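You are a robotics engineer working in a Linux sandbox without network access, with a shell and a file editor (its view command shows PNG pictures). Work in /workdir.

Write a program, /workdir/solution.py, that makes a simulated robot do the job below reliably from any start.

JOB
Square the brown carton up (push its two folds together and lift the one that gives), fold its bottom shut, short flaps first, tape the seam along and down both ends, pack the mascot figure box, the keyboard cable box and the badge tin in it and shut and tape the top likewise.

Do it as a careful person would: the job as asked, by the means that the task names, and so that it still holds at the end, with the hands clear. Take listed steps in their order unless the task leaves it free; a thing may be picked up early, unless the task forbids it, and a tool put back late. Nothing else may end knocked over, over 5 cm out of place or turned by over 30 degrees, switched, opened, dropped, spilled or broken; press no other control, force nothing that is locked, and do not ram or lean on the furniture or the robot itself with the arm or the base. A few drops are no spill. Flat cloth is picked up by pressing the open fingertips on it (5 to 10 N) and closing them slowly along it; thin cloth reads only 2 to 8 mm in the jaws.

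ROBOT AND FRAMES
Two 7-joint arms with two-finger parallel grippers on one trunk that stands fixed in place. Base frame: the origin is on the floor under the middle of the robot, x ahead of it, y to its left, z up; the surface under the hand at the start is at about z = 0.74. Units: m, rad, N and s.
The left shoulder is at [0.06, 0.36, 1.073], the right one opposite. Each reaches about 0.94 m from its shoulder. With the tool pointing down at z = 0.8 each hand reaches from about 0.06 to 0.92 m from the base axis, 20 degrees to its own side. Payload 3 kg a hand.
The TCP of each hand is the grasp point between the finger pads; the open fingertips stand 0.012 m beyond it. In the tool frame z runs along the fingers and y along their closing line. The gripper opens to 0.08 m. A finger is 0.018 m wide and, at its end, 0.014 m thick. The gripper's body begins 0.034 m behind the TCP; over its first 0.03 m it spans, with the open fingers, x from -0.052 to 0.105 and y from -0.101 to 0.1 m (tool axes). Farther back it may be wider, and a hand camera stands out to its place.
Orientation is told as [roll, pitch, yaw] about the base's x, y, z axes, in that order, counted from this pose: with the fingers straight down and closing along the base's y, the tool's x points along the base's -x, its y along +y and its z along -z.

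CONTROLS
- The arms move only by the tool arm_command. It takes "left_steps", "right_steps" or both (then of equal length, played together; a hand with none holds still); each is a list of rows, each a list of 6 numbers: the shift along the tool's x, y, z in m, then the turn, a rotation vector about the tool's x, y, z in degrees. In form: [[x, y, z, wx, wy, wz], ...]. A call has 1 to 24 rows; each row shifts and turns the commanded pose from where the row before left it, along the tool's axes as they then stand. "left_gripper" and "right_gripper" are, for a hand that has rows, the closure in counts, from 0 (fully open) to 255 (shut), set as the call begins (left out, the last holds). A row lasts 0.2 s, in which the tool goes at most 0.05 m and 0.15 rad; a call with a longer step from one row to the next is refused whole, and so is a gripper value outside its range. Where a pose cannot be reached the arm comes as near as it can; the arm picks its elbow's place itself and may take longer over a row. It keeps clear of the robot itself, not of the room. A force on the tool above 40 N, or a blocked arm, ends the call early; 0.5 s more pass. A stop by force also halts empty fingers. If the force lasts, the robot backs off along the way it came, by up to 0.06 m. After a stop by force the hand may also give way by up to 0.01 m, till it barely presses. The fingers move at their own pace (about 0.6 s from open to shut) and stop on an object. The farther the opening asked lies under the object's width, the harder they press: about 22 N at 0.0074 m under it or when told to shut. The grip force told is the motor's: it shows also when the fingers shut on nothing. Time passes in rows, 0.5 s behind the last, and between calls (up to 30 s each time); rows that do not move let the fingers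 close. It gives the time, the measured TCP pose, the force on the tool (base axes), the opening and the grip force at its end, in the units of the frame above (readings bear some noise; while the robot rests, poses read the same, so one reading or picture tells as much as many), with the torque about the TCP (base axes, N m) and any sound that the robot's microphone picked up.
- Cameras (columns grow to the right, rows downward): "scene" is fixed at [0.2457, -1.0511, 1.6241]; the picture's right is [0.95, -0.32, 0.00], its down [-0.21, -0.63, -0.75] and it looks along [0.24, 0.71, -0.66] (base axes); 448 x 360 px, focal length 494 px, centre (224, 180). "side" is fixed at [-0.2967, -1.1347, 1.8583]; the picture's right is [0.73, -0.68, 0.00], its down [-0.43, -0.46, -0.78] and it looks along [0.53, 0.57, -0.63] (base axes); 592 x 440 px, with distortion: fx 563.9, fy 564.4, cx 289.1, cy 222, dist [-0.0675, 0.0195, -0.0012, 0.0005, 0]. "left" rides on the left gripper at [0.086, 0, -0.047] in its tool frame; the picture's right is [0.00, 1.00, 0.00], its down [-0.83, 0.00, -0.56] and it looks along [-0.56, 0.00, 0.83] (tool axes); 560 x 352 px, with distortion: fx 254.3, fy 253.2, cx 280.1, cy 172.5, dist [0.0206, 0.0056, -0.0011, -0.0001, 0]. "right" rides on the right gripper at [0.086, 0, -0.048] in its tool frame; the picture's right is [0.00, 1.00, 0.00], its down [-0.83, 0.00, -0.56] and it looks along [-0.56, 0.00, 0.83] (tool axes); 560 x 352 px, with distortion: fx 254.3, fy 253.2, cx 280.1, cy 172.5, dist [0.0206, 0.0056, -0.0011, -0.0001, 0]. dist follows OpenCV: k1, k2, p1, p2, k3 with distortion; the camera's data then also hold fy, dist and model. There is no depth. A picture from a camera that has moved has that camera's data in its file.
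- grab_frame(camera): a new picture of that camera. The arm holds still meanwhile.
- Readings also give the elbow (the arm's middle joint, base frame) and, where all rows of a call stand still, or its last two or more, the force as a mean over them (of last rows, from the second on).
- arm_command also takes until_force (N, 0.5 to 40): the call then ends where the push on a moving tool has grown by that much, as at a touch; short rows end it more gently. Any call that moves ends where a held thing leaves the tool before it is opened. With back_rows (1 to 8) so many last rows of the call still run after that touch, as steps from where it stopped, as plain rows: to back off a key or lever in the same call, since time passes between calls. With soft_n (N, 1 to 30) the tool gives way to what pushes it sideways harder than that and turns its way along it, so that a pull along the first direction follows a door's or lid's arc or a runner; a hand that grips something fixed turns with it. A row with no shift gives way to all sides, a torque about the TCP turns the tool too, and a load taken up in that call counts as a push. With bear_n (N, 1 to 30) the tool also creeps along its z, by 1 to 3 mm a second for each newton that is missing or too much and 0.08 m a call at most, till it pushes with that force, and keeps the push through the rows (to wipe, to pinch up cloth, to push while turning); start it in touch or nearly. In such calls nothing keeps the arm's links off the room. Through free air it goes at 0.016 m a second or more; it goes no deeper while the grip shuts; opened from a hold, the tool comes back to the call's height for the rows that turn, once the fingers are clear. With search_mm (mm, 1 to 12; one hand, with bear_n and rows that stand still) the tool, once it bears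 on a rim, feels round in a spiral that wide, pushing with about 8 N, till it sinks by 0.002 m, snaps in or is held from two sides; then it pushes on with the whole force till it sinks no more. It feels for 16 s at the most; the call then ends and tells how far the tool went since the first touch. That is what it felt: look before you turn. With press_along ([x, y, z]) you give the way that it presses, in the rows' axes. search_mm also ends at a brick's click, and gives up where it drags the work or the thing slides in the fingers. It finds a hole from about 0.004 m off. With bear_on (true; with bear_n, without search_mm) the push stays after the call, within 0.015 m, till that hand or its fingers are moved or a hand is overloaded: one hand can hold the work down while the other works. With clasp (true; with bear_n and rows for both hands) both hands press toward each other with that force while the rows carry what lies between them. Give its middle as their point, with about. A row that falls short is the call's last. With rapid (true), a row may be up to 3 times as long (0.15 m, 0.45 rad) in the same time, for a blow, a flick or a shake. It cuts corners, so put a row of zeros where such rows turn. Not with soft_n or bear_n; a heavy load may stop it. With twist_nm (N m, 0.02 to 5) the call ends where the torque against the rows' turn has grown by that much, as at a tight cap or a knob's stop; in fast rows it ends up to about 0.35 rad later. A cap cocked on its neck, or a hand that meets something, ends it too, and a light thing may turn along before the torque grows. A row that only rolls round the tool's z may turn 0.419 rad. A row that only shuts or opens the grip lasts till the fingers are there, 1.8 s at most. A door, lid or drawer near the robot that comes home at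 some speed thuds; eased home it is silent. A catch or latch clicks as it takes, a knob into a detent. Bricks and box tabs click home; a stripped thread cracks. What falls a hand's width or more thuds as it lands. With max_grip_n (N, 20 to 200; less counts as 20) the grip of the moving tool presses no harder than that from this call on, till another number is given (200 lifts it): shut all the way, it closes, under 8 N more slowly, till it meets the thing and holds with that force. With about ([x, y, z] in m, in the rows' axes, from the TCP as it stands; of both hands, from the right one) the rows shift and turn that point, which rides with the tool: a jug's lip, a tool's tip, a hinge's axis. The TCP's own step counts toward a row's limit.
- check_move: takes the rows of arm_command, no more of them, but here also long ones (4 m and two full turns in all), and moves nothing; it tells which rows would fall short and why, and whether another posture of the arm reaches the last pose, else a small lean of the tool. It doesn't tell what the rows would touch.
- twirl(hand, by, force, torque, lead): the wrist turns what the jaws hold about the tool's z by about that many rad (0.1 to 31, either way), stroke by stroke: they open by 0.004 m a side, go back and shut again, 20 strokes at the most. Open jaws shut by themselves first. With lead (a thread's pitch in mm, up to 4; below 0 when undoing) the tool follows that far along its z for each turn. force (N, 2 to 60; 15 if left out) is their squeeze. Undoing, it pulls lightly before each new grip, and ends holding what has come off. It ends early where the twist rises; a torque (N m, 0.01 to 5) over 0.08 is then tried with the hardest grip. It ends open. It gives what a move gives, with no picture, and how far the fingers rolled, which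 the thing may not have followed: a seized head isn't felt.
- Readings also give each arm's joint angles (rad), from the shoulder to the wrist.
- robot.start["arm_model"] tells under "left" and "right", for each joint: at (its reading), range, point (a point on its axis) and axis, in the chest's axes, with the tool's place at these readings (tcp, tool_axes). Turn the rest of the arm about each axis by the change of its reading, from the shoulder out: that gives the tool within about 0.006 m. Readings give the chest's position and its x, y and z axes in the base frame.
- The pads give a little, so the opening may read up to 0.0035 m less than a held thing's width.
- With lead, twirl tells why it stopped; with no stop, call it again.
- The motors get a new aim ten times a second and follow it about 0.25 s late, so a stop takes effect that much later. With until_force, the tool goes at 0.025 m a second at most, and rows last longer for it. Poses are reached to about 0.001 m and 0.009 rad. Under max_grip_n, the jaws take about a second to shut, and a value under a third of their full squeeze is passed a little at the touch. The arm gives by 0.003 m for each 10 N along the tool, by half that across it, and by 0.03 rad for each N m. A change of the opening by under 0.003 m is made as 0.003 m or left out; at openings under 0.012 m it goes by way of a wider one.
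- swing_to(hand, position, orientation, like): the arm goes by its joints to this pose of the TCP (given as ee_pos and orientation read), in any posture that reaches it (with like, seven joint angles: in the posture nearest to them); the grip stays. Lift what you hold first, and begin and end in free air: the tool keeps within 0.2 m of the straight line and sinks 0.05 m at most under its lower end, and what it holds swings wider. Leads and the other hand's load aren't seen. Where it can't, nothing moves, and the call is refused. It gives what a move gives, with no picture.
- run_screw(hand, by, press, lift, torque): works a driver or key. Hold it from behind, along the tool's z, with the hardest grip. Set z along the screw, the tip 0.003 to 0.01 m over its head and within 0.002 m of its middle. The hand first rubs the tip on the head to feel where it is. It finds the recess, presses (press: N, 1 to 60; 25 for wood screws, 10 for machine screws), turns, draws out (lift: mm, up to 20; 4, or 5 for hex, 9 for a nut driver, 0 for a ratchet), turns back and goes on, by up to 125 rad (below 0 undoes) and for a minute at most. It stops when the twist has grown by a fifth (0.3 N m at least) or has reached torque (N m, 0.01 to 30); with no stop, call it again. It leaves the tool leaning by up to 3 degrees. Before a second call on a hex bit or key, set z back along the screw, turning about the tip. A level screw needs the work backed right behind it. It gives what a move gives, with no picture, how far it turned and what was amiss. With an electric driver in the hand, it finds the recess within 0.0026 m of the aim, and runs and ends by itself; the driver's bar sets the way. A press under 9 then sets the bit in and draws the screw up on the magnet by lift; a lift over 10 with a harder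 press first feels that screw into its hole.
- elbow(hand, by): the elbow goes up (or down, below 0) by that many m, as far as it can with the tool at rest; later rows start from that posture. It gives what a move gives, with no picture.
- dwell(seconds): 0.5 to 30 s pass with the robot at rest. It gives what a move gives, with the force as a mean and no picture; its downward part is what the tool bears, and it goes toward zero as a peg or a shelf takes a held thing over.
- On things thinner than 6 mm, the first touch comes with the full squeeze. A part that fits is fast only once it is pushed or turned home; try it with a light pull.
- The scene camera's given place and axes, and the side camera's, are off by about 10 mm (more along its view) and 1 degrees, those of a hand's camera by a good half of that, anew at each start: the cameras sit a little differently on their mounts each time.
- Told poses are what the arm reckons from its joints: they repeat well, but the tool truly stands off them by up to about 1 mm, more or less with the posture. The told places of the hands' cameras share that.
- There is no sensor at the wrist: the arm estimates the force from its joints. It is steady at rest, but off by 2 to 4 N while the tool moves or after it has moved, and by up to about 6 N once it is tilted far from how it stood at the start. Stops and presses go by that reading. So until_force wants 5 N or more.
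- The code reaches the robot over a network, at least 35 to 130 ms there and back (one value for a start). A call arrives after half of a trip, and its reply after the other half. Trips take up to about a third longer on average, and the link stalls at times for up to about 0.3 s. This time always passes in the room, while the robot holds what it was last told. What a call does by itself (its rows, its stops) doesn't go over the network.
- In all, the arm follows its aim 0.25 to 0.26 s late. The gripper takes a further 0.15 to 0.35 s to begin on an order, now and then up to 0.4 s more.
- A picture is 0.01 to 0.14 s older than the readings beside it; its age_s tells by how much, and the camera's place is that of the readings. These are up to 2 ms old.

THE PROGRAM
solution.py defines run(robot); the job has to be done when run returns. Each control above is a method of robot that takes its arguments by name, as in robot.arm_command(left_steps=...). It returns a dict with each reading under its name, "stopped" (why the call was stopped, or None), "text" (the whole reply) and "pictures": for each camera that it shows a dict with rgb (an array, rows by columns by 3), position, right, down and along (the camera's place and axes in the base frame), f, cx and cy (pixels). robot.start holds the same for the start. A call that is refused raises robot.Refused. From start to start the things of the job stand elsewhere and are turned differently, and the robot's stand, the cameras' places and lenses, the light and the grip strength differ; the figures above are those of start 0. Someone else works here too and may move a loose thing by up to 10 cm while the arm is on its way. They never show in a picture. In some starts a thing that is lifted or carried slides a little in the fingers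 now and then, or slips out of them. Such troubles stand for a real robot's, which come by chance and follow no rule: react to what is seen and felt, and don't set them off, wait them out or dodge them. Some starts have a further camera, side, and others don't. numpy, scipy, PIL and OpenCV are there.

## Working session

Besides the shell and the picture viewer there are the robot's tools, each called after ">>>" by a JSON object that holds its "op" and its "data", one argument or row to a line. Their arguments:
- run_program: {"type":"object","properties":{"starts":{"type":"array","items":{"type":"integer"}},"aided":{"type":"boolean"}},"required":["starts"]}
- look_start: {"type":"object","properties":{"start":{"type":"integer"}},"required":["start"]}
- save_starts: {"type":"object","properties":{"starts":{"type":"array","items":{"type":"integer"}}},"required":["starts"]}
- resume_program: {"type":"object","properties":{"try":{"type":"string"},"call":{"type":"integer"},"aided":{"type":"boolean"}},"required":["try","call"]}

Start 0 reads:
t: 0.0
left_ee_pos: [0.4966, 0.1599, 0.9776]
left_orientation: [0.0, 0.0, -0.002]
left_force: [0.0, 0.0, 0.0]
left_wrist_torque: [0.0, 0.0, 0.0]
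left_width: 0.08
left_grasp_force: 0.0
left_joint angles: [0.347, -0.07, 0.082, 2.416, 0.009, 0.796, 0.422]
left_elbow: [0.1139, 0.3328, 1.3941]
right_ee_pos: [0.6148, -0.299, 1.0175]
right_orientation: [0.0, 0.0, 0.002]
right_force: [0.0, 0.0, 0.0]
right_wrist_torque: [0.0, 0.0, 0.0]
right_width: 0.08
right_grasp_force: 0.1
right_joint angles: [0.089, 0.087, 0.021, 2.103, -0.002, 0.951, 0.108]
right_elbow: [0.169, -0.3481, 1.3811]
chest position: [-0.0, 0.0001, 1.0728]
chest axes: [[1.0, 0.0004, 0.0], [-0.0004, 1.0, 0.0], [0.0, 0.0, 1.0]]
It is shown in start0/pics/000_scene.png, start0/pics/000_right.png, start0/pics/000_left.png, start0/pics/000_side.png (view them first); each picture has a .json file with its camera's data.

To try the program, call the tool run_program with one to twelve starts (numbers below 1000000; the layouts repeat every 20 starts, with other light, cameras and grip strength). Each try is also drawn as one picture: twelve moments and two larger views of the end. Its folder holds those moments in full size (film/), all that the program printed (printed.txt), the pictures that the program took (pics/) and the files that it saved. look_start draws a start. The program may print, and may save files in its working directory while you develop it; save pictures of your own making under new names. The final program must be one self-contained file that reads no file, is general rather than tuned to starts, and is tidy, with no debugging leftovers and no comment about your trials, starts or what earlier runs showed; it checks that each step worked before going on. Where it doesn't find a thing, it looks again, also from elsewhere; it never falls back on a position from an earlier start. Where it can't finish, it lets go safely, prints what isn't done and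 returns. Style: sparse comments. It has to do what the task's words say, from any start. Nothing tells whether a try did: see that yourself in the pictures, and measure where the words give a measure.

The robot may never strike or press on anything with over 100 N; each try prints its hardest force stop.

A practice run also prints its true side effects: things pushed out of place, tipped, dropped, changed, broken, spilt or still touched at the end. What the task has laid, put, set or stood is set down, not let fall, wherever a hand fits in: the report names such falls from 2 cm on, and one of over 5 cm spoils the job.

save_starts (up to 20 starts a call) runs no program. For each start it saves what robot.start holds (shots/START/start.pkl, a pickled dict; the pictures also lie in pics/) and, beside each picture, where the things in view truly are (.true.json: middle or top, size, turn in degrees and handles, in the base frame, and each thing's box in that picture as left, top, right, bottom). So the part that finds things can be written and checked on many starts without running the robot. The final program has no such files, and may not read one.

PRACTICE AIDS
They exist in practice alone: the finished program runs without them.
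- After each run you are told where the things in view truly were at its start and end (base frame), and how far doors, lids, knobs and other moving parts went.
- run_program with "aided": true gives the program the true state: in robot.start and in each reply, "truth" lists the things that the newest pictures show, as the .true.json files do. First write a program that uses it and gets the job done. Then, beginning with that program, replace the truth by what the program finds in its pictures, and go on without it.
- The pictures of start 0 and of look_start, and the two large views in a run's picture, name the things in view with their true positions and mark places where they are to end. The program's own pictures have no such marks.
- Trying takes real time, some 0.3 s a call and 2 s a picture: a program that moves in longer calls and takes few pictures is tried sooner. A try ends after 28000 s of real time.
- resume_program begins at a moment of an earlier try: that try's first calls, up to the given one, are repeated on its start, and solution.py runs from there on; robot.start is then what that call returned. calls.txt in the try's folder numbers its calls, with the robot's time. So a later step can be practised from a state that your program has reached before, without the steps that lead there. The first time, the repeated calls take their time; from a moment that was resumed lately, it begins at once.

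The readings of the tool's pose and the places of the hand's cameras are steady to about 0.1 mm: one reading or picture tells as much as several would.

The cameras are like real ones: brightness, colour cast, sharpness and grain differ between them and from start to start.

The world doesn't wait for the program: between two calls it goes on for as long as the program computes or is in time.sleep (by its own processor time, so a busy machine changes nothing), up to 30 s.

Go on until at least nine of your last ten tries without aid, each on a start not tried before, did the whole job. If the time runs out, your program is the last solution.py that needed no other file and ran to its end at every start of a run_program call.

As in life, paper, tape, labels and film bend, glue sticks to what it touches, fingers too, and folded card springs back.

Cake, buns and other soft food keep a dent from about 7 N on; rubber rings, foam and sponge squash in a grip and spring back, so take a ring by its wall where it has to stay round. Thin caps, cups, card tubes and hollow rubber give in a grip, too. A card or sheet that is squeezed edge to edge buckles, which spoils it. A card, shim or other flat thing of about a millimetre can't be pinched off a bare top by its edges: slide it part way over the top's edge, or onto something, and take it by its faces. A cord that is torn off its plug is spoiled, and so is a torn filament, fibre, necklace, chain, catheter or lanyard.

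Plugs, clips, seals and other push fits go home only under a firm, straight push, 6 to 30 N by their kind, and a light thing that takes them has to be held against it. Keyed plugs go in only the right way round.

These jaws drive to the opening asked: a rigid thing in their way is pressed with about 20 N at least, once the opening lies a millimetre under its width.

```bash
cd /workdir; ls -laR . | head -50; for f in start0/pics/*.json; do echo $f; cat $f; echo; done; nproc; free -g; python3 -c "import numpy, scipy, cv2, PIL; print(numpy.__version__, scipy.__version__, cv2.__version__, PIL.__version__)"
```

```text
.:
total 16
drwxr-xr-x  4 agent agent 4096 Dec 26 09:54 .
drwxr-xr-x 22 root  root  4096 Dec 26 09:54 ..
drwxr-xr-x  2 agent agent 4096 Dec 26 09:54 pics
drwxr-xr-x  3 agent agent 4096 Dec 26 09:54 start0

./pics:
total 8
drwxr-xr-x 2 agent agent 4096 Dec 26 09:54 .
drwxr-xr-x 4 agent agent 4096 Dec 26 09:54 ..

./start0:
total 12
drwxr-xr-x 3 agent agent 4096 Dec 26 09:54 .
drwxr-xr-x 4 agent agent 4096 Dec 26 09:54 ..
drwxr-xr-x 2 agent agent 4096 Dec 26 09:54 pics

./start0/pics:
total 1232
drwxr-xr-x 2 agent agent   4096 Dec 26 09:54 .
drwxr-xr-x 3 agent agent   4096 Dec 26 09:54 ..
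-rw-r--r-- 1 agent agent    276 Jan  1  1970 000_left.json
-rw-r--r-- 1 agent agent 242204 Jan  1  1970 000_left.png
-rw-r--r-- 1 agent agent    277 Jan  1  1970 000_right.json
-rw-r--r-- 1 agent agent 274203 Jan  1  1970 000_right.png
-rw-r--r-- 1 agent agent    197 Jan  1  1970 000_scene.json
-rw-r--r-- 1 agent agent 255902 Jan  1  1970 000_scene.png
-rw-r--r-- 1 agent agent    276 Jan  1  1970 000_side.json
-rw-r--r-- 1 agent agent 458429 Jan  1  1970 000_side.png
start0/pics/000_left.json
{"position": [0.4103, 0.1604, 1.0248], "right": [0.0025, 1.0, -0.0011], "down": [0.8262, -0.0015, 0.5632], "along": [0.5632, -0.0023, -0.8262], "f": 254.3, "cx": 280.1, "cy": 172.5, "fy": 253.2, "dist": [0.0206, 0.0056, -0.0011, -0.0001, 0], "model": "radial", "age_s": 0.115}
start0/pics/000_right.json
{"position": [0.5285, -0.2988, 1.0654], "right": [-0.0003, 1.0, -0.0006], "down": [0.8266, 0.0007, 0.5627], "along": [0.5627, -0.0004, -0.8266], "f": 254.3, "cx": 280.1, "cy": 172.5, "fy": 253.2, "dist": [0.0206, 0.0056, -0.0011, -0.0001, 0], "model": "radial", "age_s": 0.118}
start0/pics/000_scene.json
{"position": [0.2457, -1.0511, 1.6241], "right": [0.9488, -0.316, 0.0], "down": [-0.2092, -0.6281, -0.7495], "along": [0.2368, 0.7111, -0.662], "f": 494.5, "cx": 224.0, "cy": 180.0, "age_s": 0.114}
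start0/pics/000_side.json
{"position": [-0.2967, -1.1347, 1.8583], "right": [0.733, -0.6802, 0.0], "down": [-0.429, -0.4624, -0.776], "along": [0.5278, 0.5688, -0.6308], "f": 563.9, "cx": 289.1, "cy": 222.0, "fy": 564.4, "dist": [-0.0675, 0.0195, -0.0012, 0.0005, 0], "model": "radial", "age_s": 0.128}
2
               total        used        free      shared  buff/cache   available
Mem:               3           0           3           0           0           3
Swap:              0           0           0
2.3.5 1.16.1 4.12.0 12.3.0
```

View /workdir/start0/pics/000_scene.png

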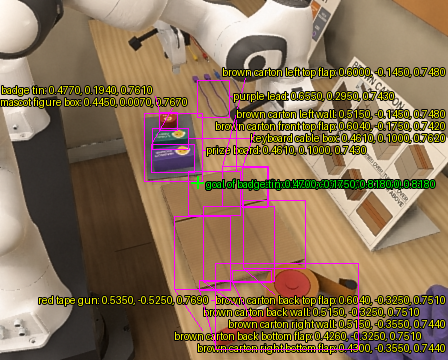

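View /workdir/start0/pics/000_side.png

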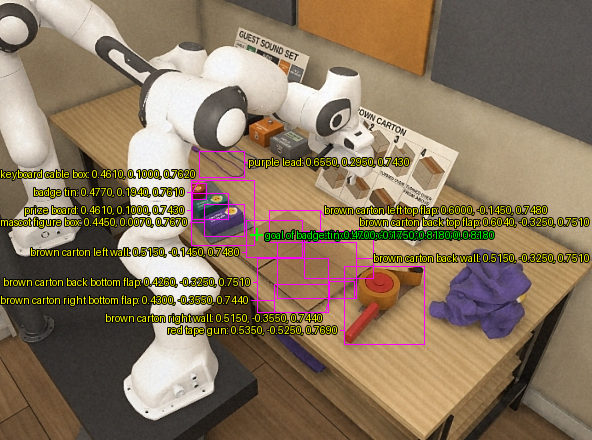

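View /workdir/start0/pics/000_left.png

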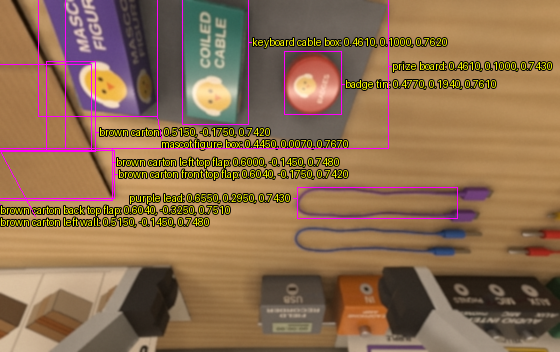

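View /workdir/start0/pics/000_right.png

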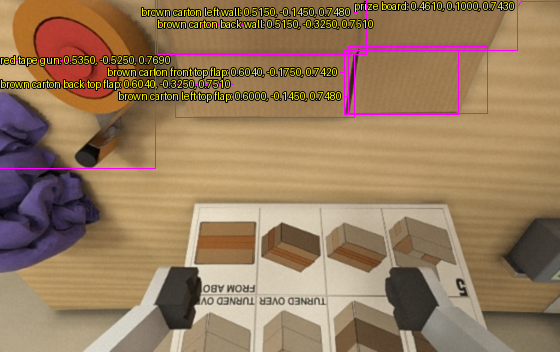

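>>> {"op": "save_starts", "data": {
  "starts": [0,1,2,3,4,5,6,7,8,9,10,11,12,13,14,15,16,17,18,19]
}}

```text
shots/0: start.pkl, pics/000_scene.true.json, pics/000_right.true.json, pics/000_left.true.json, pics/000_side.true.json
shots/1: start.pkl, pics/000_scene.true.json, pics/000_right.true.json, pics/000_left.true.json, pics/000_side.true.json
shots/2: start.pkl, pics/000_scene.true.json, pics/000_right.true.json, pics/000_left.true.json, pics/000_side.true.json
shots/3: start.pkl, pics/000_scene.true.json, pics/000_right.true.json, pics/000_left.true.json, pics/000_side.true.json
shots/4: start.pkl, pics/000_scene.true.json, pics/000_right.true.json, pics/000_left.true.json, pics/000_side.true.json
shots/5: start.pkl, pics/000_scene.true.json, pics/000_right.true.json, pics/000_left.true.json, pics/000_side.true.json
shots/6: start.pkl, pics/000_scene.true.json, pics/000_right.true.json, pics/000_left.true.json, pics/000_side.true.json
shots/7: start.pkl, pics/000_scene.true.json, pics/000_right.true.json, pics/000_left.true.json, pics/000_side.true.json
shots/8: start.pkl, pics/000_scene.true.json, pics/000_right.true.json, pics/000_left.true.json, pics/000_side.true.json
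shots/9: start.pkl, pics/000_scene.true.json, pics/000_right.true.json, pics/000_left.true.json, pics/000_side.true.json
shots/10: start.pkl, pics/000_scene.true.json, pics/000_right.true.json, pics/000_left.true.json, pics/000_side.true.json
shots/11: start.pkl, pics/000_scene.true.json, pics/000_right.true.json, pics/000_left.true.json, pics/000_side.true.json
shots/12: start.pkl, pics/000_scene.true.json, pics/000_right.true.json, pics/000_left.true.json, pics/000_side.true.json
shots/13: start.pkl, pics/000_scene.true.json, pics/000_right.true.json, pics/000_left.true.json, pics/000_side.true.json
shots/14: start.pkl, pics/000_scene.true.json, pics/000_right.true.json, pics/000_left.true.json, pics/000_side.true.json
shots/15: start.pkl, pics/000_scene.true.json, pics/000_right.true.json, pics/000_left.true.json, pics/000_side.true.json
shots/16: start.pkl, pics/000_scene.true.json, pics/000_right.true.json, pics/000_left.true.json, pics/000_side.true.json
shots/17: start.pkl, pics/000_scene.true.json, pics/000_right.true.json, pics/000_left.true.json, pics/000_side.true.json
shots/18: start.pkl, pics/000_scene.true.json, pics/000_right.true.json, pics/000_left.true.json, pics/000_side.true.json
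shots/19: start.pkl, pics/000_scene.true.json, pics/000_right.true.json, pics/000_left.true.json, pics/000_side.true.json
```

```bash
cd /workdir; ls -R shots/0; cat shots/0/pics/000_scene.true.json; echo; python3 -c "
import pickle
s=pickle.load(open('shots/0/start.pkl','rb'))
for k,v in s.items():
    if k=='pictures':
        for c,p in v.items(): print(c,{a:(b if a!='rgb' else b.shape) for a,b in p.items()})
    else: print(k,repr(v))
"
```

```text
shots/0:
pics
start.pkl

shots/0/pics:
000_left.json
000_left.png
000_left.true.json
000_right.json
000_right.png
000_right.true.json
000_scene.json
000_scene.png
000_scene.true.json
000_side.json
000_side.png
000_side.true.json
{"time_s": 0.0, "things": [{"name": "brown carton", "centre": [0.515, -0.175, 0.742], "size": [0.21, 0.101, 0.004], "yaw": -90.0, "tilt": 0, "foot_top_z": [0.74, 0.743]}, {"name": "mascot figure box", "centre": [0.445, 0.007, 0.767], "size": [0.11, 0.052, 0.042], "yaw": 174.0, "tilt": 0, "foot_top_z": [0.746, 0.788], "box": [151, 144, 194, 172]}, {"name": "brown carton inside", "top": [0.47, -0.175, 0.818], "size": [0.198, 0.138], "yaw": -90.0}, {"name": "keyboard cable box", "centre": [0.461, 0.1, 0.762], "size": [0.1, 0.05, 0.032], "yaw": 170.0, "tilt": 0, "foot_top_z": [0.746, 0.778], "box": [152, 128, 188, 149]}, {"name": "badge tin", "centre": [0.477, 0.194, 0.761], "size": [0.054, 0.054, 0.03], "yaw": 170.0, "tilt": 0, "foot_top_z": [0.746, 0.776], "box": [159, 112, 177, 130]}, {"name": "prize board", "centre": [0.461, 0.1, 0.743], "size": [0.15, 0.3, 0.006], "yaw": 170.0, "tilt": 0, "foot_top_z": [0.74, 0.746], "box": [144, 113, 202, 181]}, {"name": "brown carton back top flap", "centre": [0.604, -0.325, 0.751], "handles": [[0.634, -0.325, 0.751]], "moves": "turns", "axis": [0.0, 1.0, 0.0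], "pivot": [0.566, -0.325, 0.751], "now": 0.0, "shut_open": [90.0, 0.0], "box": [243, 200, 305, 268]}, {"name": "brown carton back wall", "centre": [0.515, -0.325, 0.751], "moves": "turns", "axis": [-1.0, 0.0, 0.0], "pivot": [0.515, -0.43, 0.749], "now": 178.0, "shut_open": [90.0, 0.0], "box": [203, 206, 274, 281]}, {"name": "brown carton right wall", "centre": [0.515, -0.355, 0.744], "moves": "turns", "axis": [-1.0, 0.0, 0.0], "pivot": [0.515, -0.28, 0.743], "now": 2.0, "shut_open": [90.0, 0.0], "box": [232, 270, 271, 282]}, {"name": "brown carton front top flap", "centre": [0.604, -0.175, 0.742], "handles": [[0.634, -0.175, 0.742]], "moves": "turns", "axis": [0.0, -1.0, 0.0], "pivot": [0.566, -0.175, 0.742], "now": 0.0, "shut_open": [90.0, 0.0], "box": [242, 167, 267, 207]}, {"name": "brown carton left top flap", "centre": [0.6, -0.145, 0.748], "handles": [[0.63, -0.145, 0.748]], "moves": "turns", "axis": [0.0, 1.0, -0.03], "pivot": [0.562, -0.145, 0.748], "now": 0.0, "shut_open": [90.0, 0.0], "box": [222, 166, 268, 206]}, {"name": "purple lead", "centre": [0.655, 0.295, 0.743], "corners": [[0.634, 0.412, 0.745], [0.636, 0.197, 0.742], [0.67, 0.194, 0.742], [0.676, 0.412, 0.745]], "top_z": 0.746, "box": [197, 80, 229, 117]}, {"name": "brown carton left wall", "centre": [0.515, -0.145, 0.748], "moves": "turns", "axis": [-1.0, 0.0, 0.0], "pivot": [0.515, -0.22, 0.749], "now": 2.0, "shut_open": [90.0, 0.0], "box": [188, 171, 240, 215]}, {"name": "brown carton back bottom flap", "centre": [0.426, -0.325, 0.751], "handles": [[0.397, -0.359, 0.751]], "moves": "turns", "axis": [0.0, -1.0, 0.0], "pivot": [0.464, -0.325, 0.751], "now": 0.0, "shut_open": [90.0, 0.0], "box": [174, 216, 230, 289]}, {"name": "brown carton right bottom flap", "centre": [0.43, -0.355, 0.744], "handles":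 [[0.4, -0.331, 0.744]], "moves": "turns", "axis": [0.0, 1.0, -0.03], "pivot": [0.468, -0.355, 0.744], "now": -0.0, "shut_open": [90.0, 0.0], "box": [199, 280, 230, 290]}, {"name": "red tape gun", "centre": [0.535, -0.525, 0.769], "size": [0.307, 0.125, 0.058], "yaw": 10.0, "tilt": 0, "foot_top_z": [0.74, 0.798], "handles": [[0.446, -0.558, 0.769]], "box": [215, 263, 358, 349]}]}
stopped None
text 't: 0.0\nleft_ee_pos: [0.4966, 0.1599, 0.9776]\nleft_orientation: [0.0, 0.0, -0.002]\nleft_force: [0.0, 0.0, 0.0]\nleft_wrist_torque: [0.0, 0.0, 0.0]\nleft_width: 0.08\nleft_grasp_force: 0.0\nleft_joint angles: [0.347, -0.07, 0.082, 2.416, 0.009, 0.796, 0.422]\nleft_elbow: [0.1139, 0.3328, 1.3941]\nright_ee_pos: [0.6148, -0.299, 1.0175]\nright_orientation: [0.0, 0.0, 0.002]\nright_force: [0.0, 0.0, 0.0]\nright_wrist_torque: [0.0, 0.0, 0.0]\nright_width: 0.08\nright_grasp_force: 0.1\nright_joint angles: [0.089, 0.087, 0.021, 2.103, -0.002, 0.951, 0.108]\nright_elbow: [0.169, -0.3481, 1.3811]\nchest position: [-0.0, 0.0001, 1.0728]\nchest axes: [[1.0, 0.0004, 0.0], [-0.0004, 1.0, 0.0], [0.0, 0.0, 1.0]]'
t 0.0
left_ee_pos [0.4966, 0.1599, 0.9776]
left_orientation [0.0, 0.0, -0.002]
left_force [0.0, 0.0, 0.0]
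left_wrist_torque [0.0, 0.0, 0.0]
left_width 0.08
left_grasp_force 0.0
left_joint angles [0.347, -0.07, 0.082, 2.416, 0.009, 0.796, 0.422]
left_elbow [0.1139, 0.3328, 1.3941]
right_ee_pos [0.6148, -0.299, 1.0175]
right_orientation [0.0, 0.0, 0.002]
right_force [0.0, 0.0, 0.0]
right_wrist_torque [0.0, 0.0, 0.0]
right_width 0.08
right_grasp_force 0.1
right_joint angles [0.089, 0.087, 0.021, 2.103, -0.002, 0.951, 0.108]
right_elbow [0.169, -0.3481, 1.3811]
chest position [-0.0, 0.0001, 1.0728]
chest axes [[1.0, 0.0004, 0.0], [-0.0004, 1.0, 0.0], [0.0, 0.0, 1.0]]
scene {'position': array([ 0.2457, -1.0511,  1.6241]), 'right': array([ 0.9488, -0.316 ,  0.    ]), 'down': array([-0.2092, -0.6281, -0.7495]), 'along': array([ 0.2368,  0.7111, -0.662 ]), 'f': 494.5, 'cx': 224.0, 'cy': 180.0, 'age_s': 0.114, 'rgb': (360, 448, 3)}
right {'position': array([ 0.5285, -0.2988,  1.0654]), 'right': array([-3.e-04,  1.e+00, -6.e-04]), 'down': array([8.266e-01, 7.000e-04, 5.627e-01]), 'along': array([ 5.627e-01, -4.000e-04, -8.266e-01]), 'f': 254.3, 'cx': 280.1, 'cy': 172.5, 'fy': 253.2, 'dist': array([ 0.0206,  0.0056, -0.0011, -0.0001,  0.    ]), 'model': 'radial', 'age_s': 0.118, 'rgb': (352, 560, 3)}
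left {'position': array([0.4103, 0.1604, 1.0248]), 'right': array([ 0.0025,  1.    , -0.0011]), 'down': array([ 0.8262, -0.0015,  0.5632]), 'along': array([ 0.5632, -0.0023, -0.8262]), 'f': 254.3, 'cx': 280.1, 'cy': 172.5, 'fy': 253.2, 'dist': array([ 0.0206,  0.0056, -0.0011, -0.0001,  0.    ]), 'model': 'radial', 'age_s': 0.115, 'rgb': (352, 560, 3)}
side {'position': array([-0.2967, -1.1347,  1.8583]), 'right': array([ 0.733 , -0.6802,  0.    ]), 'down': array([-0.429 , -0.4624, -0.776 ]), 'along': array([ 0.5278,  0.5688, -0.6308]), 'f': 563.9, 'cx': 289.1, 'cy': 222.0, 'fy': 564.4, 'dist': array([-0.0675,  0.0195, -0.0012,  0.0005,  0.    ]), 'model': 'radial', 'age_s': 0.128, 'rgb': (440, 592, 3)}
arm_model {'left': {'at': [0.34802, -0.06999, 0.08151, 2.41484, 0.00803, 0.79604, 0.4222], 'range': [[-2.86234, 2.86234], [-1.72788, 1.72788], [-2.86234, 2.86234], [0.10472, 3.03687], [-2.86234, 2.86234], [-0.57596, 3.12414], [-3.64774, 2.07694]], 'point': [[0.06, 0.36, 0.0], [0.06, 0.36, 0.0], [0.0392, 0.3675, 0.3152], [0.114, 0.3332, 0.321], [0.4166, 0.196, 0.1115], [0.4166, 0.196, 0.1115], [0.4968, 0.1598, 0.0046]], 'axis': [[0.0, 0.0, -1.0], [0.3411, 0.94, 0.0], [0.0658, -0.0239, -0.9975], [0.4164, 0.9092, 0.0057], [-0.6517, 0.2941, 0.6991], [0.4113, 0.9115, 0.0], [-0.0005, 0.0003, 1.0]], 'slides': [False, False, False, False, False, False, False], 'tcp': [0.4969, 0.1597, -0.0954], 'tool_axes': [[-1.0, 0.0017, -0.0005], [0.0017, 1.0, -0.0003], [0.0005, -0.0003, -1.0]]}, 'right': {'at': [0.08901, 0.08762, 0.02025, 2.1033, -0.00175, 0.95103, 0.10908], 'range': [[-2.86234, 2.86234], [-1.72788, 1.72788], [-2.86234, 2.86234], [0.10472, 3.03687], [-2.86234, 2.86234], [-0.57596, 3.12414], [-3.64774, 2.07694]], 'point': [[0.06, -0.36, 0.0], [0.06, -0.36, 0.0], [0.0876, -0.3575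, 0.3148], [0.1692, -0.3486, 0.3076], [0.5275, -0.309, 0.1516], [0.5275, -0.309, 0.1516], [0.615, -0.2993, 0.0445]], 'axis': [[0.0, 0.0, 1.0], [-0.0889, 0.996, 0.0], [0.0872, 0.0078, 0.9962], [-0.1091, 0.994, 0.0018], [0.8089, 0.0898, -0.5811], [-0.1101, 0.9939, 0.0003], [-0.0003, 0.0003, -1.0]], 'slides': [False, False, False, False, False, False, False], 'tcp': [0.6149, -0.2992, -0.0555], 'tool_axes': [[-1.0, -0.0013, 0.0003], [-0.0013, 1.0, 0.0003], [-0.0003, 0.0003, -1.0]]}}
```

```bash
cd /workdir; mkdir -p tools v; cat > tools/mont.py <<'EOF'
import sys
from PIL import Image, ImageDraw
def mont(files,out,cols=2,scale=1.0,labels=None):
    ims=[Image.open(f).convert('RGB') if isinstance(f,str) else f for f in files]
    ims=[i.resize((int(i.width*scale),int(i.height*scale)),Image.LANCZOS) for i in ims]
    w=max(i.width for i in ims);h=max(i.height for i in ims)
    rows=(len(ims)+cols-1)//cols
    M=Image.new('RGB',(w*cols,h*rows))
    for k,i in enumerate(ims):
        if labels:
            d=ImageDraw.Draw(i); d.rectangle([0,0,7*len(labels[k])+4,12],fill=(0,0,0)); d.text((2,0),labels[k],fill=(255,255,0))
        M.paste(i,((k%cols)*w,(k//cols)*h))
    M.save(out)
if __name__=='__main__':
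    out=sys.argv[1];cols=int(sys.argv[2]);sc=float(sys.argv[3]);fs=sys.argv[4:]
    mont(fs,out,cols,sc,['/'.join(f.split('/')[-3:]) for f in fs])
EOF
python3 tools/mont.py v/a.png 2 1.6 shots/0/pics/000_{scene,side,left,right}.png
python3 - <<'EOF'
import json,glob
for s in range(20):
    T={}
    for f in glob.glob(f'shots/{s}/pics/*.true.json'):
        for t in json.load(open(f))['things']: T[t['name']]=t
    print(s, '|'.join(f"{n[:12]} {T[n]['centre']} {T[n].get('size')} {T[n].get('yaw')}" for n in T if n in('brown carton',) or 'gun' in n), T.get('brown carton inside'))
    print('    ', '|'.join(f"{n} {T[n]['centre']} {T[n].get('size','')} {T[n].get('yaw','')}" for n in T if 'carton' not in n and 'gun' not in n))
EOF
```

```text
0 brown carton [0.515, -0.175, 0.742] [0.21, 0.101, 0.004] -90.0|red tape gun [0.535, -0.525, 0.769] [0.307, 0.125, 0.058] 10.0 {'name': 'brown carton inside', 'top': [0.47, -0.175, 0.818], 'size': [0.198, 0.138], 'yaw': -90.0}
     mascot figure box [0.445, 0.007, 0.767] [0.11, 0.052, 0.042] 174.0|keyboard cable box [0.461, 0.1, 0.762] [0.1, 0.05, 0.032] 170.0|badge tin [0.477, 0.194, 0.761] [0.054, 0.054, 0.03] 170.0|prize board [0.461, 0.1, 0.743] [0.15, 0.3, 0.006] 170.0|purple lead [0.655, 0.295, 0.743]  
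1 brown carton [0.544, -0.041, 0.742] [0.21, 0.101, 0.004] -106.0 {'name': 'brown carton inside', 'top': [0.501, -0.029, 0.818], 'size': [0.198, 0.138], 'yaw': -106.0}
     mascot figure box [0.609, 0.194, 0.767] [0.11, 0.052, 0.042] 95.0|keyboard cable box [0.704, 0.196, 0.762] [0.1, 0.05, 0.032] 91.0|badge tin [0.799, 0.198, 0.761] [0.054, 0.054, 0.03] 91.0
2 red tape gun [0.434, -0.409, 0.769] [0.307, 0.125, 0.058] 17.0 {'name': 'brown carton inside', 'top': [0.37, -0.075, 0.818], 'size': [0.198, 0.138], 'yaw': -90.0}
     mascot figure box [0.322, 0.142, 0.767] [0.11, 0.052, 0.042] 88.0|keyboard cable box [0.416, 0.132, 0.762] [0.1, 0.05, 0.032] 84.0|badge tin [0.51, 0.122, 0.761] [0.054, 0.054, 0.03] 84.0|purple lead [0.555, 0.395, 0.743]  |blue lead [0.634, 0.395, 0.743]  |field recorder [0.78, 0.285, 0.77] [0.11, 0.1, 0.061] -90.0|prize board [0.416, 0.132, 0.743] [0.15, 0.3, 0.006] 84.0|headphone amp [0.78, 0.415, 0.777] [0.09, 0.1, 0.074] -90.0
3 brown carton [0.493, -0.116, 0.742] [0.21, 0.101, 0.004] -69.0|red tape gun [0.556, -0.464, 0.769] [0.307, 0.125, 0.058] 6.0 {'name': 'brown carton inside', 'top': [0.451, -0.132, 0.818], 'size': [0.198, 0.138], 'yaw': -69.0}
     mascot figure box [0.609, 0.124, 0.767] [0.11, 0.052, 0.042] -84.0|keyboard cable box [0.514, 0.12, 0.762] [0.1, 0.05, 0.032] -88.0|badge tin [0.419, 0.117, 0.761] [0.054, 0.054, 0.03] -88.0|prize board [0.514, 0.12, 0.743] [0.15, 0.3, 0.006] -88.0|purple lead [0.655, 0.345, 0.743]  |blue lead [0.734, 0.345, 0.743]  
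4 brown carton [0.409, -0.116, 0.742] [0.21, 0.101, 0.004] -87.0|red tape gun [0.43, -0.448, 0.769] [0.307, 0.125, 0.058] 7.0 {'name': 'brown carton inside', 'top': [0.364, -0.118, 0.818], 'size': [0.198, 0.138], 'yaw': -87.0}
     mascot figure box [0.512, 0.142, 0.767] [0.11, 0.052, 0.042] -83.0|keyboard cable box [0.417, 0.137, 0.762] [0.1, 0.05, 0.032] -87.0|badge tin [0.323, 0.131, 0.761] [0.054, 0.054, 0.03] -87.0|purple lead [0.555, 0.345, 0.743]  |field recorder [0.78, 0.235, 0.77] [0.11, 0.1, 0.061] -90.0|blue lead [0.634, 0.345, 0.743]  |prize board [0.417, 0.137, 0.743] [0.15, 0.3, 0.006] -87.0
5 brown carton [0.443, -0.136, 0.742] [0.21, 0.101, 0.004] -101.0 {'name': 'brown carton inside', 'top': [0.399, -0.127, 0.818], 'size': [0.198, 0.138], 'yaw': -101.0}
     mascot figure box [0.405, 0.078, 0.767] [0.11, 0.052, 0.042] -158.0|keyboard cable box [0.376, 0.168, 0.762] [0.1, 0.05, 0.032] -162.0|badge tin [0.347, 0.259, 0.761] [0.054, 0.054, 0.03] -162.0|purple lead [0.555, 0.345, 0.743]  |blue lead [0.634, 0.345, 0.743]  |field recorder [0.78, 0.235, 0.77] [0.11, 0.1, 0.061] -90.0
6 brown carton [0.564, -0.187, 0.742] [0.21, 0.101, 0.004] -114.0 {'name': 'brown carton inside', 'top': [0.523, -0.169, 0.818], 'size': [0.198, 0.138], 'yaw': -114.0}
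     mascot figure box [0.735, 0.062, 0.767] [0.11, 0.052, 0.042] -90.0|keyboard cable box [0.64, 0.068, 0.762] [0.1, 0.05, 0.032] -94.0|badge tin [0.545, 0.075, 0.761] [0.054, 0.054, 0.03] -94.0|prize board [0.64, 0.068, 0.743] [0.15, 0.3, 0.006] -94.0
7 brown carton [0.511, -0.201, 0.742] [0.21, 0.101, 0.004] -78.0|red tape gun [0.525, -0.541, 0.769] [0.307, 0.125, 0.058] 18.0 {'name': 'brown carton inside', 'top': [0.467, -0.21, 0.818], 'size': [0.198, 0.138], 'yaw': -78.0}
     mascot figure box [0.583, 0.029, 0.767] [0.11, 0.052, 0.042] -90.0|keyboard cable box [0.488, 0.036, 0.762] [0.1, 0.05, 0.032] -94.0|badge tin [0.394, 0.043, 0.761] [0.054, 0.054, 0.03] -94.0|purple lead [0.605, 0.245, 0.743]  |blue lead [0.684, 0.245, 0.743]  |prize board [0.488, 0.036, 0.743] [0.15, 0.3, 0.006] -94.0
8 red tape gun [0.513, -0.494, 0.769] [0.307, 0.125, 0.058] 0.0 {'name': 'brown carton inside', 'top': [0.367, -0.13, 0.818], 'size': [0.198, 0.138], 'yaw': -76.0}
     mascot figure box [0.667, 0.139, 0.767] [0.11, 0.052, 0.042] -80.0|keyboard cable box [0.573, 0.13, 0.762] [0.1, 0.05, 0.032] -84.0|badge tin [0.478, 0.12, 0.761] [0.054, 0.054, 0.03] -84.0|prize board [0.573, 0.13, 0.743] [0.15, 0.3, 0.006] -84.0|purple lead [0.605, 0.345, 0.743]  |blue lead [0.684, 0.345, 0.743]  
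9 brown carton [0.448, -0.184, 0.742] [0.21, 0.101, 0.004] -105.0|red tape gun [0.526, -0.525, 0.769] [0.307, 0.125, 0.058] 4.0 {'name': 'brown carton inside', 'top': [0.405, -0.173, 0.818], 'size': [0.198, 0.138], 'yaw': -105.0}
     mascot figure box [0.589, 0.063, 0.767] [0.11, 0.052, 0.042] -87.0|keyboard cable box [0.494, 0.065, 0.762] [0.1, 0.05, 0.032] -91.0|badge tin [0.399, 0.067, 0.761] [0.054, 0.054, 0.03] -91.0|prize board [0.494, 0.065, 0.743] [0.15, 0.3, 0.006] -91.0
10 brown carton [0.499, -0.027, 0.742] [0.21, 0.101, 0.004] -104.0 {'name': 'brown carton inside', 'top': [0.456, -0.016, 0.818], 'size': [0.198, 0.138], 'yaw': -104.0}
     mascot figure box [0.472, 0.374, 0.767] [0.11, 0.052, 0.042] 16.0|keyboard cable box [0.493, 0.281, 0.762] [0.1, 0.05, 0.032] 12.0|badge tin [0.513, 0.188, 0.761] [0.054, 0.054, 0.03] 12.0|prize board [0.493, 0.281, 0.743] [0.15, 0.3, 0.006] 12.0
11 brown carton [0.544, -0.069, 0.742] [0.21, 0.101, 0.004] -32.0|red tape gun [0.566, -0.414, 0.769] [0.307, 0.125, 0.058] 11.0 {'name': 'brown carton inside', 'top': [0.52, -0.107, 0.818], 'size': [0.198, 0.138], 'yaw': -32.0}
     mascot figure box [0.696, 0.164, 0.767] [0.11, 0.052, 0.042] -92.0|keyboard cable box [0.602, 0.173, 0.762] [0.1, 0.05, 0.032] -96.0|badge tin [0.507, 0.182, 0.761] [0.054, 0.054, 0.03] -96.0|prize board [0.602, 0.173, 0.743] [0.15, 0.3, 0.006] -96.0|purple lead [0.705, 0.395, 0.743]  
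12 brown carton [0.419, -0.16, 0.742] [0.21, 0.101, 0.004] -94.0 {'name': 'brown carton inside', 'top': [0.374, -0.157, 0.818], 'size': [0.198, 0.138], 'yaw': -94.0}
     mascot figure box [0.502, 0.095, 0.767] [0.11, 0.052, 0.042] -73.0|keyboard cable box [0.409, 0.074, 0.762] [0.1, 0.05, 0.032] -77.0|badge tin [0.316, 0.053, 0.761] [0.054, 0.054, 0.03] -77.0|field recorder [0.78, 0.185, 0.77] [0.11, 0.1, 0.061] -90.0|blue lead [0.634, 0.295, 0.743]  |purple lead [0.555, 0.295, 0.743]  
13 brown carton [0.551, -0.074, 0.742] [0.21, 0.101, 0.004] -97.0|red tape gun [0.547, -0.426, 0.769] [0.307, 0.125, 0.058] 9.0 {'name': 'brown carton inside', 'top': [0.507, -0.068, 0.818], 'size': [0.198, 0.138], 'yaw': -97.0}
     mascot figure box [0.48, 0.305, 0.767] [0.11, 0.052, 0.042] 4.0|keyboard cable box [0.481, 0.21, 0.762] [0.1, 0.05, 0.032] 0.0|badge tin [0.481, 0.115, 0.761] [0.054, 0.054, 0.03] 0.0|prize board [0.481, 0.21, 0.743] [0.15, 0.3, 0.006] 0.0|purple lead [0.655, 0.395, 0.743]  
14 brown carton [0.549, -0.143, 0.742] [0.21, 0.101, 0.004] -102.0 {'name': 'brown carton inside', 'top': [0.506, -0.134, 0.818], 'size': [0.198, 0.138], 'yaw': -102.0}
     mascot figure box [0.664, 0.101, 0.767] [0.11, 0.052, 0.042] -98.0|keyboard cable box [0.571, 0.12, 0.762] [0.1, 0.05, 0.032] -102.0|badge tin [0.478, 0.139, 0.761] [0.054, 0.054, 0.03] -102.0|prize board [0.571, 0.12, 0.743] [0.15, 0.3, 0.006] -102.0
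15 brown carton [0.398, -0.161, 0.742] [0.21, 0.101, 0.004] -6.0|red tape gun [0.43, -0.49, 0.769] [0.307, 0.125, 0.058] -1.0 {'name': 'brown carton inside', 'top': [0.393, -0.206, 0.818], 'size': [0.198, 0.138], 'yaw': -6.0}
     mascot figure box [0.406, 0.229, 0.767] [0.11, 0.052, 0.042] 11.0|keyboard cable box [0.419, 0.135, 0.762] [0.1, 0.05, 0.032] 7.0|badge tin [0.431, 0.04, 0.761] [0.054, 0.054, 0.03] 7.0|field recorder [0.78, 0.185, 0.77] [0.11, 0.1, 0.061] -90.0|blue lead [0.634, 0.295, 0.743]  |purple lead [0.555, 0.295, 0.743]  |headphone amp [0.78, 0.315, 0.777] [0.09, 0.1, 0.074] -90.0|prize board [0.419, 0.135, 0.743] [0.15, 0.3, 0.006] 7.0
16 brown carton [0.485, -0.023, 0.742] [0.21, 0.101, 0.004] -76.0|red tape gun [0.484, -0.36, 0.769] [0.307, 0.125, 0.058] 15.0 {'name': 'brown carton inside', 'top': [0.442, -0.034, 0.818], 'size': [0.198, 0.138], 'yaw': -76.0}
     mascot figure box [0.478, 0.212, 0.767] [0.11, 0.052, 0.042] 87.0|keyboard cable box [0.572, 0.202, 0.762] [0.1, 0.05, 0.032] 84.0|badge tin [0.667, 0.191, 0.761] [0.054, 0.054, 0.03] 84.0|prize board [0.572, 0.202, 0.743] [0.15, 0.3, 0.006] 84.0|purple lead [0.605, 0.445, 0.743]  |blue lead [0.684, 0.445, 0.743]  
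17 brown carton [0.491, -0.141, 0.742] [0.21, 0.101, 0.004] -92.0 {'name': 'brown carton inside', 'top': [0.446, -0.139, 0.818], 'size': [0.198, 0.138], 'yaw': -92.0}
     mascot figure box [0.542, 0.049, 0.767] [0.11, 0.052, 0.042] -176.0|keyboard cable box [0.541, 0.144, 0.762] [0.1, 0.05, 0.032] -179.0|badge tin [0.54, 0.239, 0.761] [0.054, 0.054, 0.03] -179.0|prize board [0.541, 0.144, 0.743] [0.15, 0.3, 0.006] -179.0|purple lead [0.655, 0.345, 0.743]  
18 brown carton [0.466, -0.07, 0.742] [0.21, 0.101, 0.004] -83.0 {'name': 'brown carton inside', 'top': [0.421, -0.076, 0.818], 'size': [0.198, 0.138], 'yaw': -83.0}
     mascot figure box [0.488, 0.126, 0.767] [0.11, 0.052, 0.042] -170.0|keyboard cable box [0.478, 0.221, 0.762] [0.1, 0.05, 0.032] -174.0|badge tin [0.468, 0.315, 0.761] [0.054, 0.054, 0.03] -174.0|purple lead [0.655, 0.395, 0.743]  |prize board [0.478, 0.221, 0.743] [0.15, 0.3, 0.006] -174.0|blue lead [0.734, 0.395, 0.743]  
19 brown carton [0.477, -0.087, 0.742] [0.21, 0.101, 0.004] -90.0 {'name': 'brown carton inside', 'top': [0.433, -0.086, 0.818], 'size': [0.198, 0.138], 'yaw': -90.0}
     mascot figure box [0.513, 0.292, 0.767] [0.11, 0.052, 0.042] -17.0|keyboard cable box [0.479, 0.203, 0.762] [0.1, 0.05, 0.032] -21.0|badge tin [0.445, 0.114, 0.761] [0.054, 0.054, 0.03] -21.0|prize board [0.479, 0.203, 0.743] [0.15, 0.3, 0.006] -21.0|purple lead [0.655, 0.345, 0.743]  
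```

View /workdir/v/a.png

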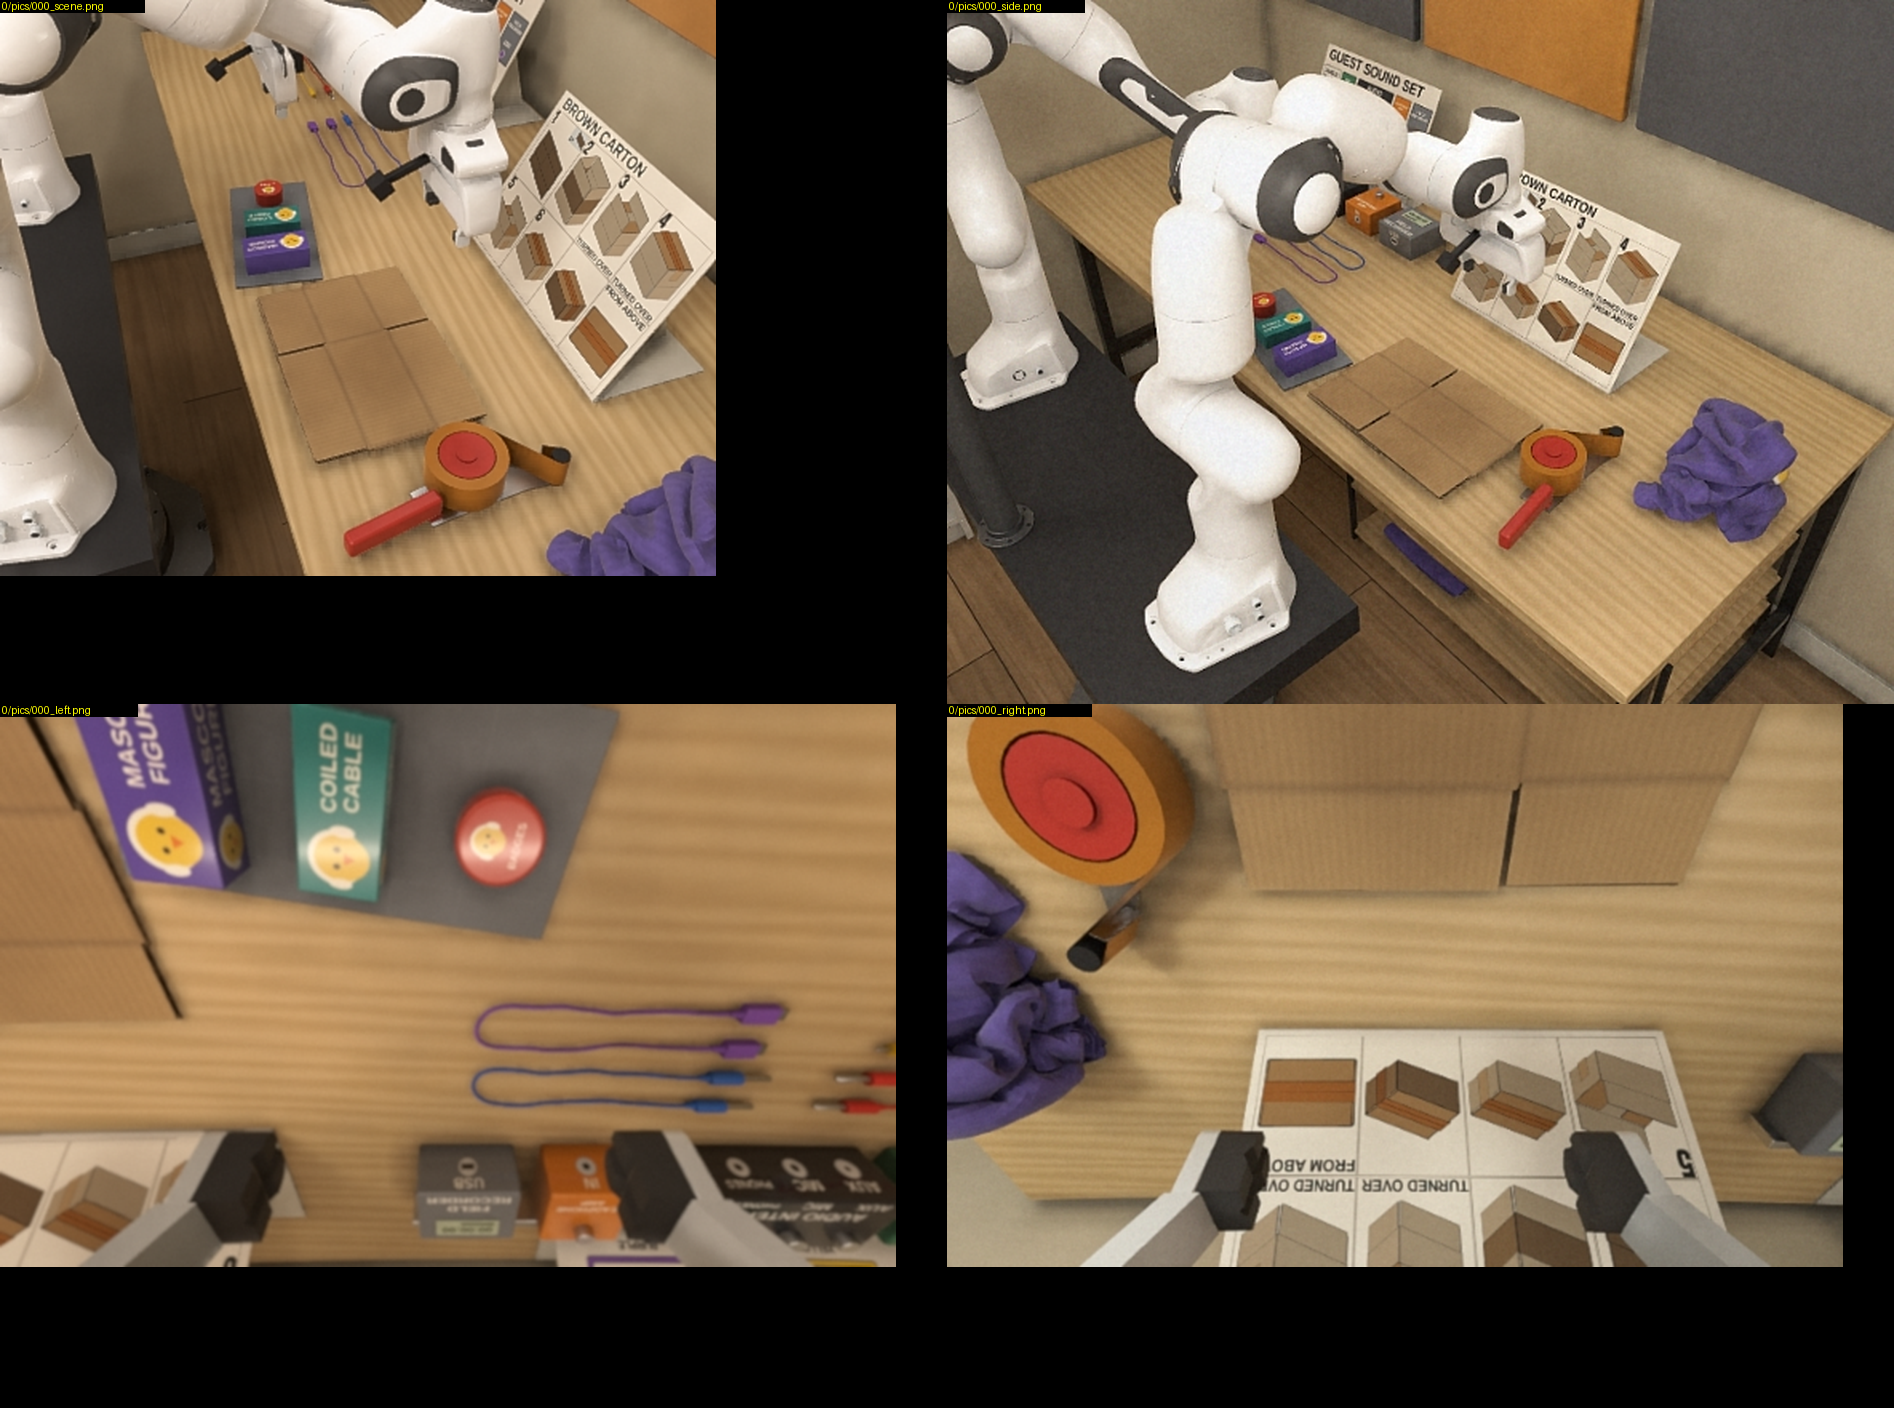

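```bash
cd /workdir; python3 tools/mont.py v/a.png 4 1.1 shots/{0,1,2,3,4,5,6,7,8,9,10,11}/pics/000_scene.png;  python3 tools/mont.py v/b.png 4 1.1 shots/{12,13,14,15,16,17,18,19}/pics/000_scene.png; python3 - <<'EOF'
import pickle,numpy as np
for s in range(20):
    d=pickle.load(open(f'/workdir/shots/{s}/start.pkl','rb'))
    print(s,d['left_ee_pos'],d['right_ee_pos'],d['chest position'],d['chest axes'][0],list(d['pictures']),d['pictures']['scene']['position'],d['pictures']['scene']['f'],d['pictures']['left']['f'],d['pictures']['left']['rgb'].shape, d['pictures']['scene']['rgb'].shape)
EOF
```

```text
0 [0.4966, 0.1599, 0.9776] [0.6148, -0.299, 1.0175] [-0.0, 0.0001, 1.0728] [1.0, 0.0004, 0.0] ['scene', 'right', 'left', 'side'] [ 0.2457 -1.0511  1.6241] 494.5 254.3 (352, 560, 3) (360, 448, 3)
1 [0.5349, 0.3457, 1.0765] [0.518, -0.1519, 0.9927] [-0.0001, -0.0, 1.073] [1.0, 0.0, 0.0] ['scene', 'right', 'left', 'side'] [0.0992 0.5639 1.4606] 494.5 254.3 (352, 560, 3) (360, 448, 3)
2 [0.5584, 0.2714, 1.0219] [0.5596, -0.205, 1.0734] [0.0002, 0.0, 1.073] [1.0, 0.0004, 0.0] ['scene', 'right', 'left', 'side'] [ 0.2491 -0.7321  1.3911] 394.4 254.3 (352, 560, 3) (360, 448, 3)
3 [0.6214, 0.1469, 1.0403] [0.5799, -0.3443, 1.0208] [0.0001, 0.0, 1.0731] [1.0, 0.0004, 0.0] ['scene', 'right', 'left', 'side'] [ 0.4697 -0.7751  1.4868] 399.3 254.3 (352, 560, 3) (360, 448, 3)
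4 [0.5816, 0.1916, 1.0594] [0.5988, -0.2274, 1.0522] [0.0, -0.0001, 1.0729] [1.0, 0.0004, 0.0] ['scene', 'right', 'left', 'side'] [ 0.2862 -0.7151  1.4576] 425.1 254.3 (352, 560, 3) (360, 448, 3)
5 [0.5617, 0.2321, 1.01] [0.5018, -0.2395, 1.0286] [0.0001, 0.0, 1.0729] [1.0, 0.0004, 0.0] ['scene', 'right', 'left', 'side'] [ 0.0599 -0.5887  1.4996] 469.3 254.3 (352, 560, 3) (360, 448, 3)
6 [0.5831, 0.1274, 1.0245] [0.509, -0.2574, 1.0256] [-0.0, 0.0002, 1.073] [1.0, 0.0004, 0.0] ['scene', 'right', 'left', 'side'] [ 0.3945 -0.8437  1.3826] 417.5 254.3 (352, 560, 3) (360, 448, 3)
7 [0.5942, 0.144, 1.0249] [0.5061, -0.3835, 0.9977] [-0.0001, 0.0001, 1.073] [1.0, 0.0004, 0.0] ['scene', 'right', 'left', 'side'] [0.1672 0.2352 1.5612] 421.7 254.3 (352, 560, 3) (360, 448, 3)
8 [0.5301, 0.1369, 0.987] [0.5021, -0.2865, 1.0631] [0.0001, 0.0002, 1.0729] [1.0, 0.0004, 0.0] ['scene', 'right', 'left', 'side'] [ 0.0633 -0.7269  1.4361] 436.4 254.3 (352, 560, 3) (360, 448, 3)
9 [0.4795, 0.0735, 0.9815] [0.5438, -0.4319, 0.9739] [0.0001, 0.0, 1.0729] [1.0, 0.0004, 0.0] ['scene', 'right', 'left', 'side'] [-0.0513  0.2374  1.4251] 494.5 254.3 (352, 560, 3) (360, 448, 3)
10 [0.5232, 0.3345, 1.0262] [0.5059, -0.1325, 0.9795] [-0.0, -0.0001, 1.0729] [1.0, 0.0, 0.0] ['scene', 'right', 'left', 'side'] [ 0.3341 -0.6708  1.3339] 392.3 254.3 (352, 560, 3) (360, 448, 3)
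11 [0.5008, 0.275, 1.0384] [0.5746, -0.2685, 1.0817] [0.0001, -0.0002, 1.073] [1.0, 0.0004, 0.0] ['scene', 'right', 'left', 'side'] [ 0.0903 -0.6147  1.3207] 439.5 254.3 (352, 560, 3) (360, 448, 3)
12 [0.6419, 0.1635, 1.042] [0.4879, -0.3021, 1.0374] [0.0001, 0.0, 1.073] [1.0, 0.0004, 0.0] ['scene', 'right', 'left', 'side'] [0.0453 0.2385 1.6091] 427.9 254.3 (352, 560, 3) (360, 448, 3)
13 [0.5353, 0.2336, 0.9974] [0.5866, -0.2087, 1.0207] [-0.0002, 0.0, 1.0729] [1.0, 0.0004, 0.0] ['scene', 'right', 'left', 'side'] [ 0.5925 -0.8409  1.3503] 447.4 254.3 (352, 560, 3) (360, 448, 3)
14 [0.6228, 0.1662, 1.0044] [0.4788, -0.2847, 0.9973] [0.0001, 0.0, 1.0731] [1.0, 0.0004, 0.0] ['scene', 'right', 'left', 'side'] [ 0.1463 -1.0022  1.588 ] 494.5 254.3 (352, 560, 3) (360, 448, 3)
15 [0.6256, 0.1632, 1.0171] [0.5143, -0.4006, 1.0279] [-0.0, 0.0, 1.073] [1.0, 0.0004, 0.0] ['scene', 'right', 'left', 'side'] [ 0.7675 -0.4192  1.6015] 381.8 254.3 (352, 560, 3) (360, 448, 3)
16 [0.5436, 0.2986, 1.0393] [0.6535, -0.188, 1.0754] [-0.0001, -0.0, 1.0731] [1.0, 0.0004, 0.0] ['scene', 'right', 'left', 'side'] [0.0517 0.2616 1.6259] 491.7 254.3 (352, 560, 3) (360, 448, 3)
17 [0.5774, 0.2086, 1.0775] [0.5258, -0.2503, 1.0611] [-0.0002, 0.0001, 1.073] [1.0, 0.0, 0.0] ['scene', 'right', 'left', 'side'] [ 0.1269 -0.9166  1.7224] 494.5 254.3 (352, 560, 3) (360, 448, 3)
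18 [0.6008, 0.2903, 0.993] [0.5, -0.1666, 1.0396] [-0.0, -0.0, 1.0728] [1.0, 0.0, 0.0] ['scene', 'right', 'left', 'side'] [0.0328 0.6568 1.3706] 494.5 254.3 (352, 560, 3) (360, 448, 3)
19 [0.4778, 0.1931, 0.9933] [0.4946, -0.211, 1.0396] [0.0, -0.0, 1.0729] [1.0, 0.0004, 0.0] ['scene', 'right', 'left', 'side'] [ 0.166  -0.6587  1.414 ] 391.8 254.3 (352, 560, 3) (360, 448, 3)
```

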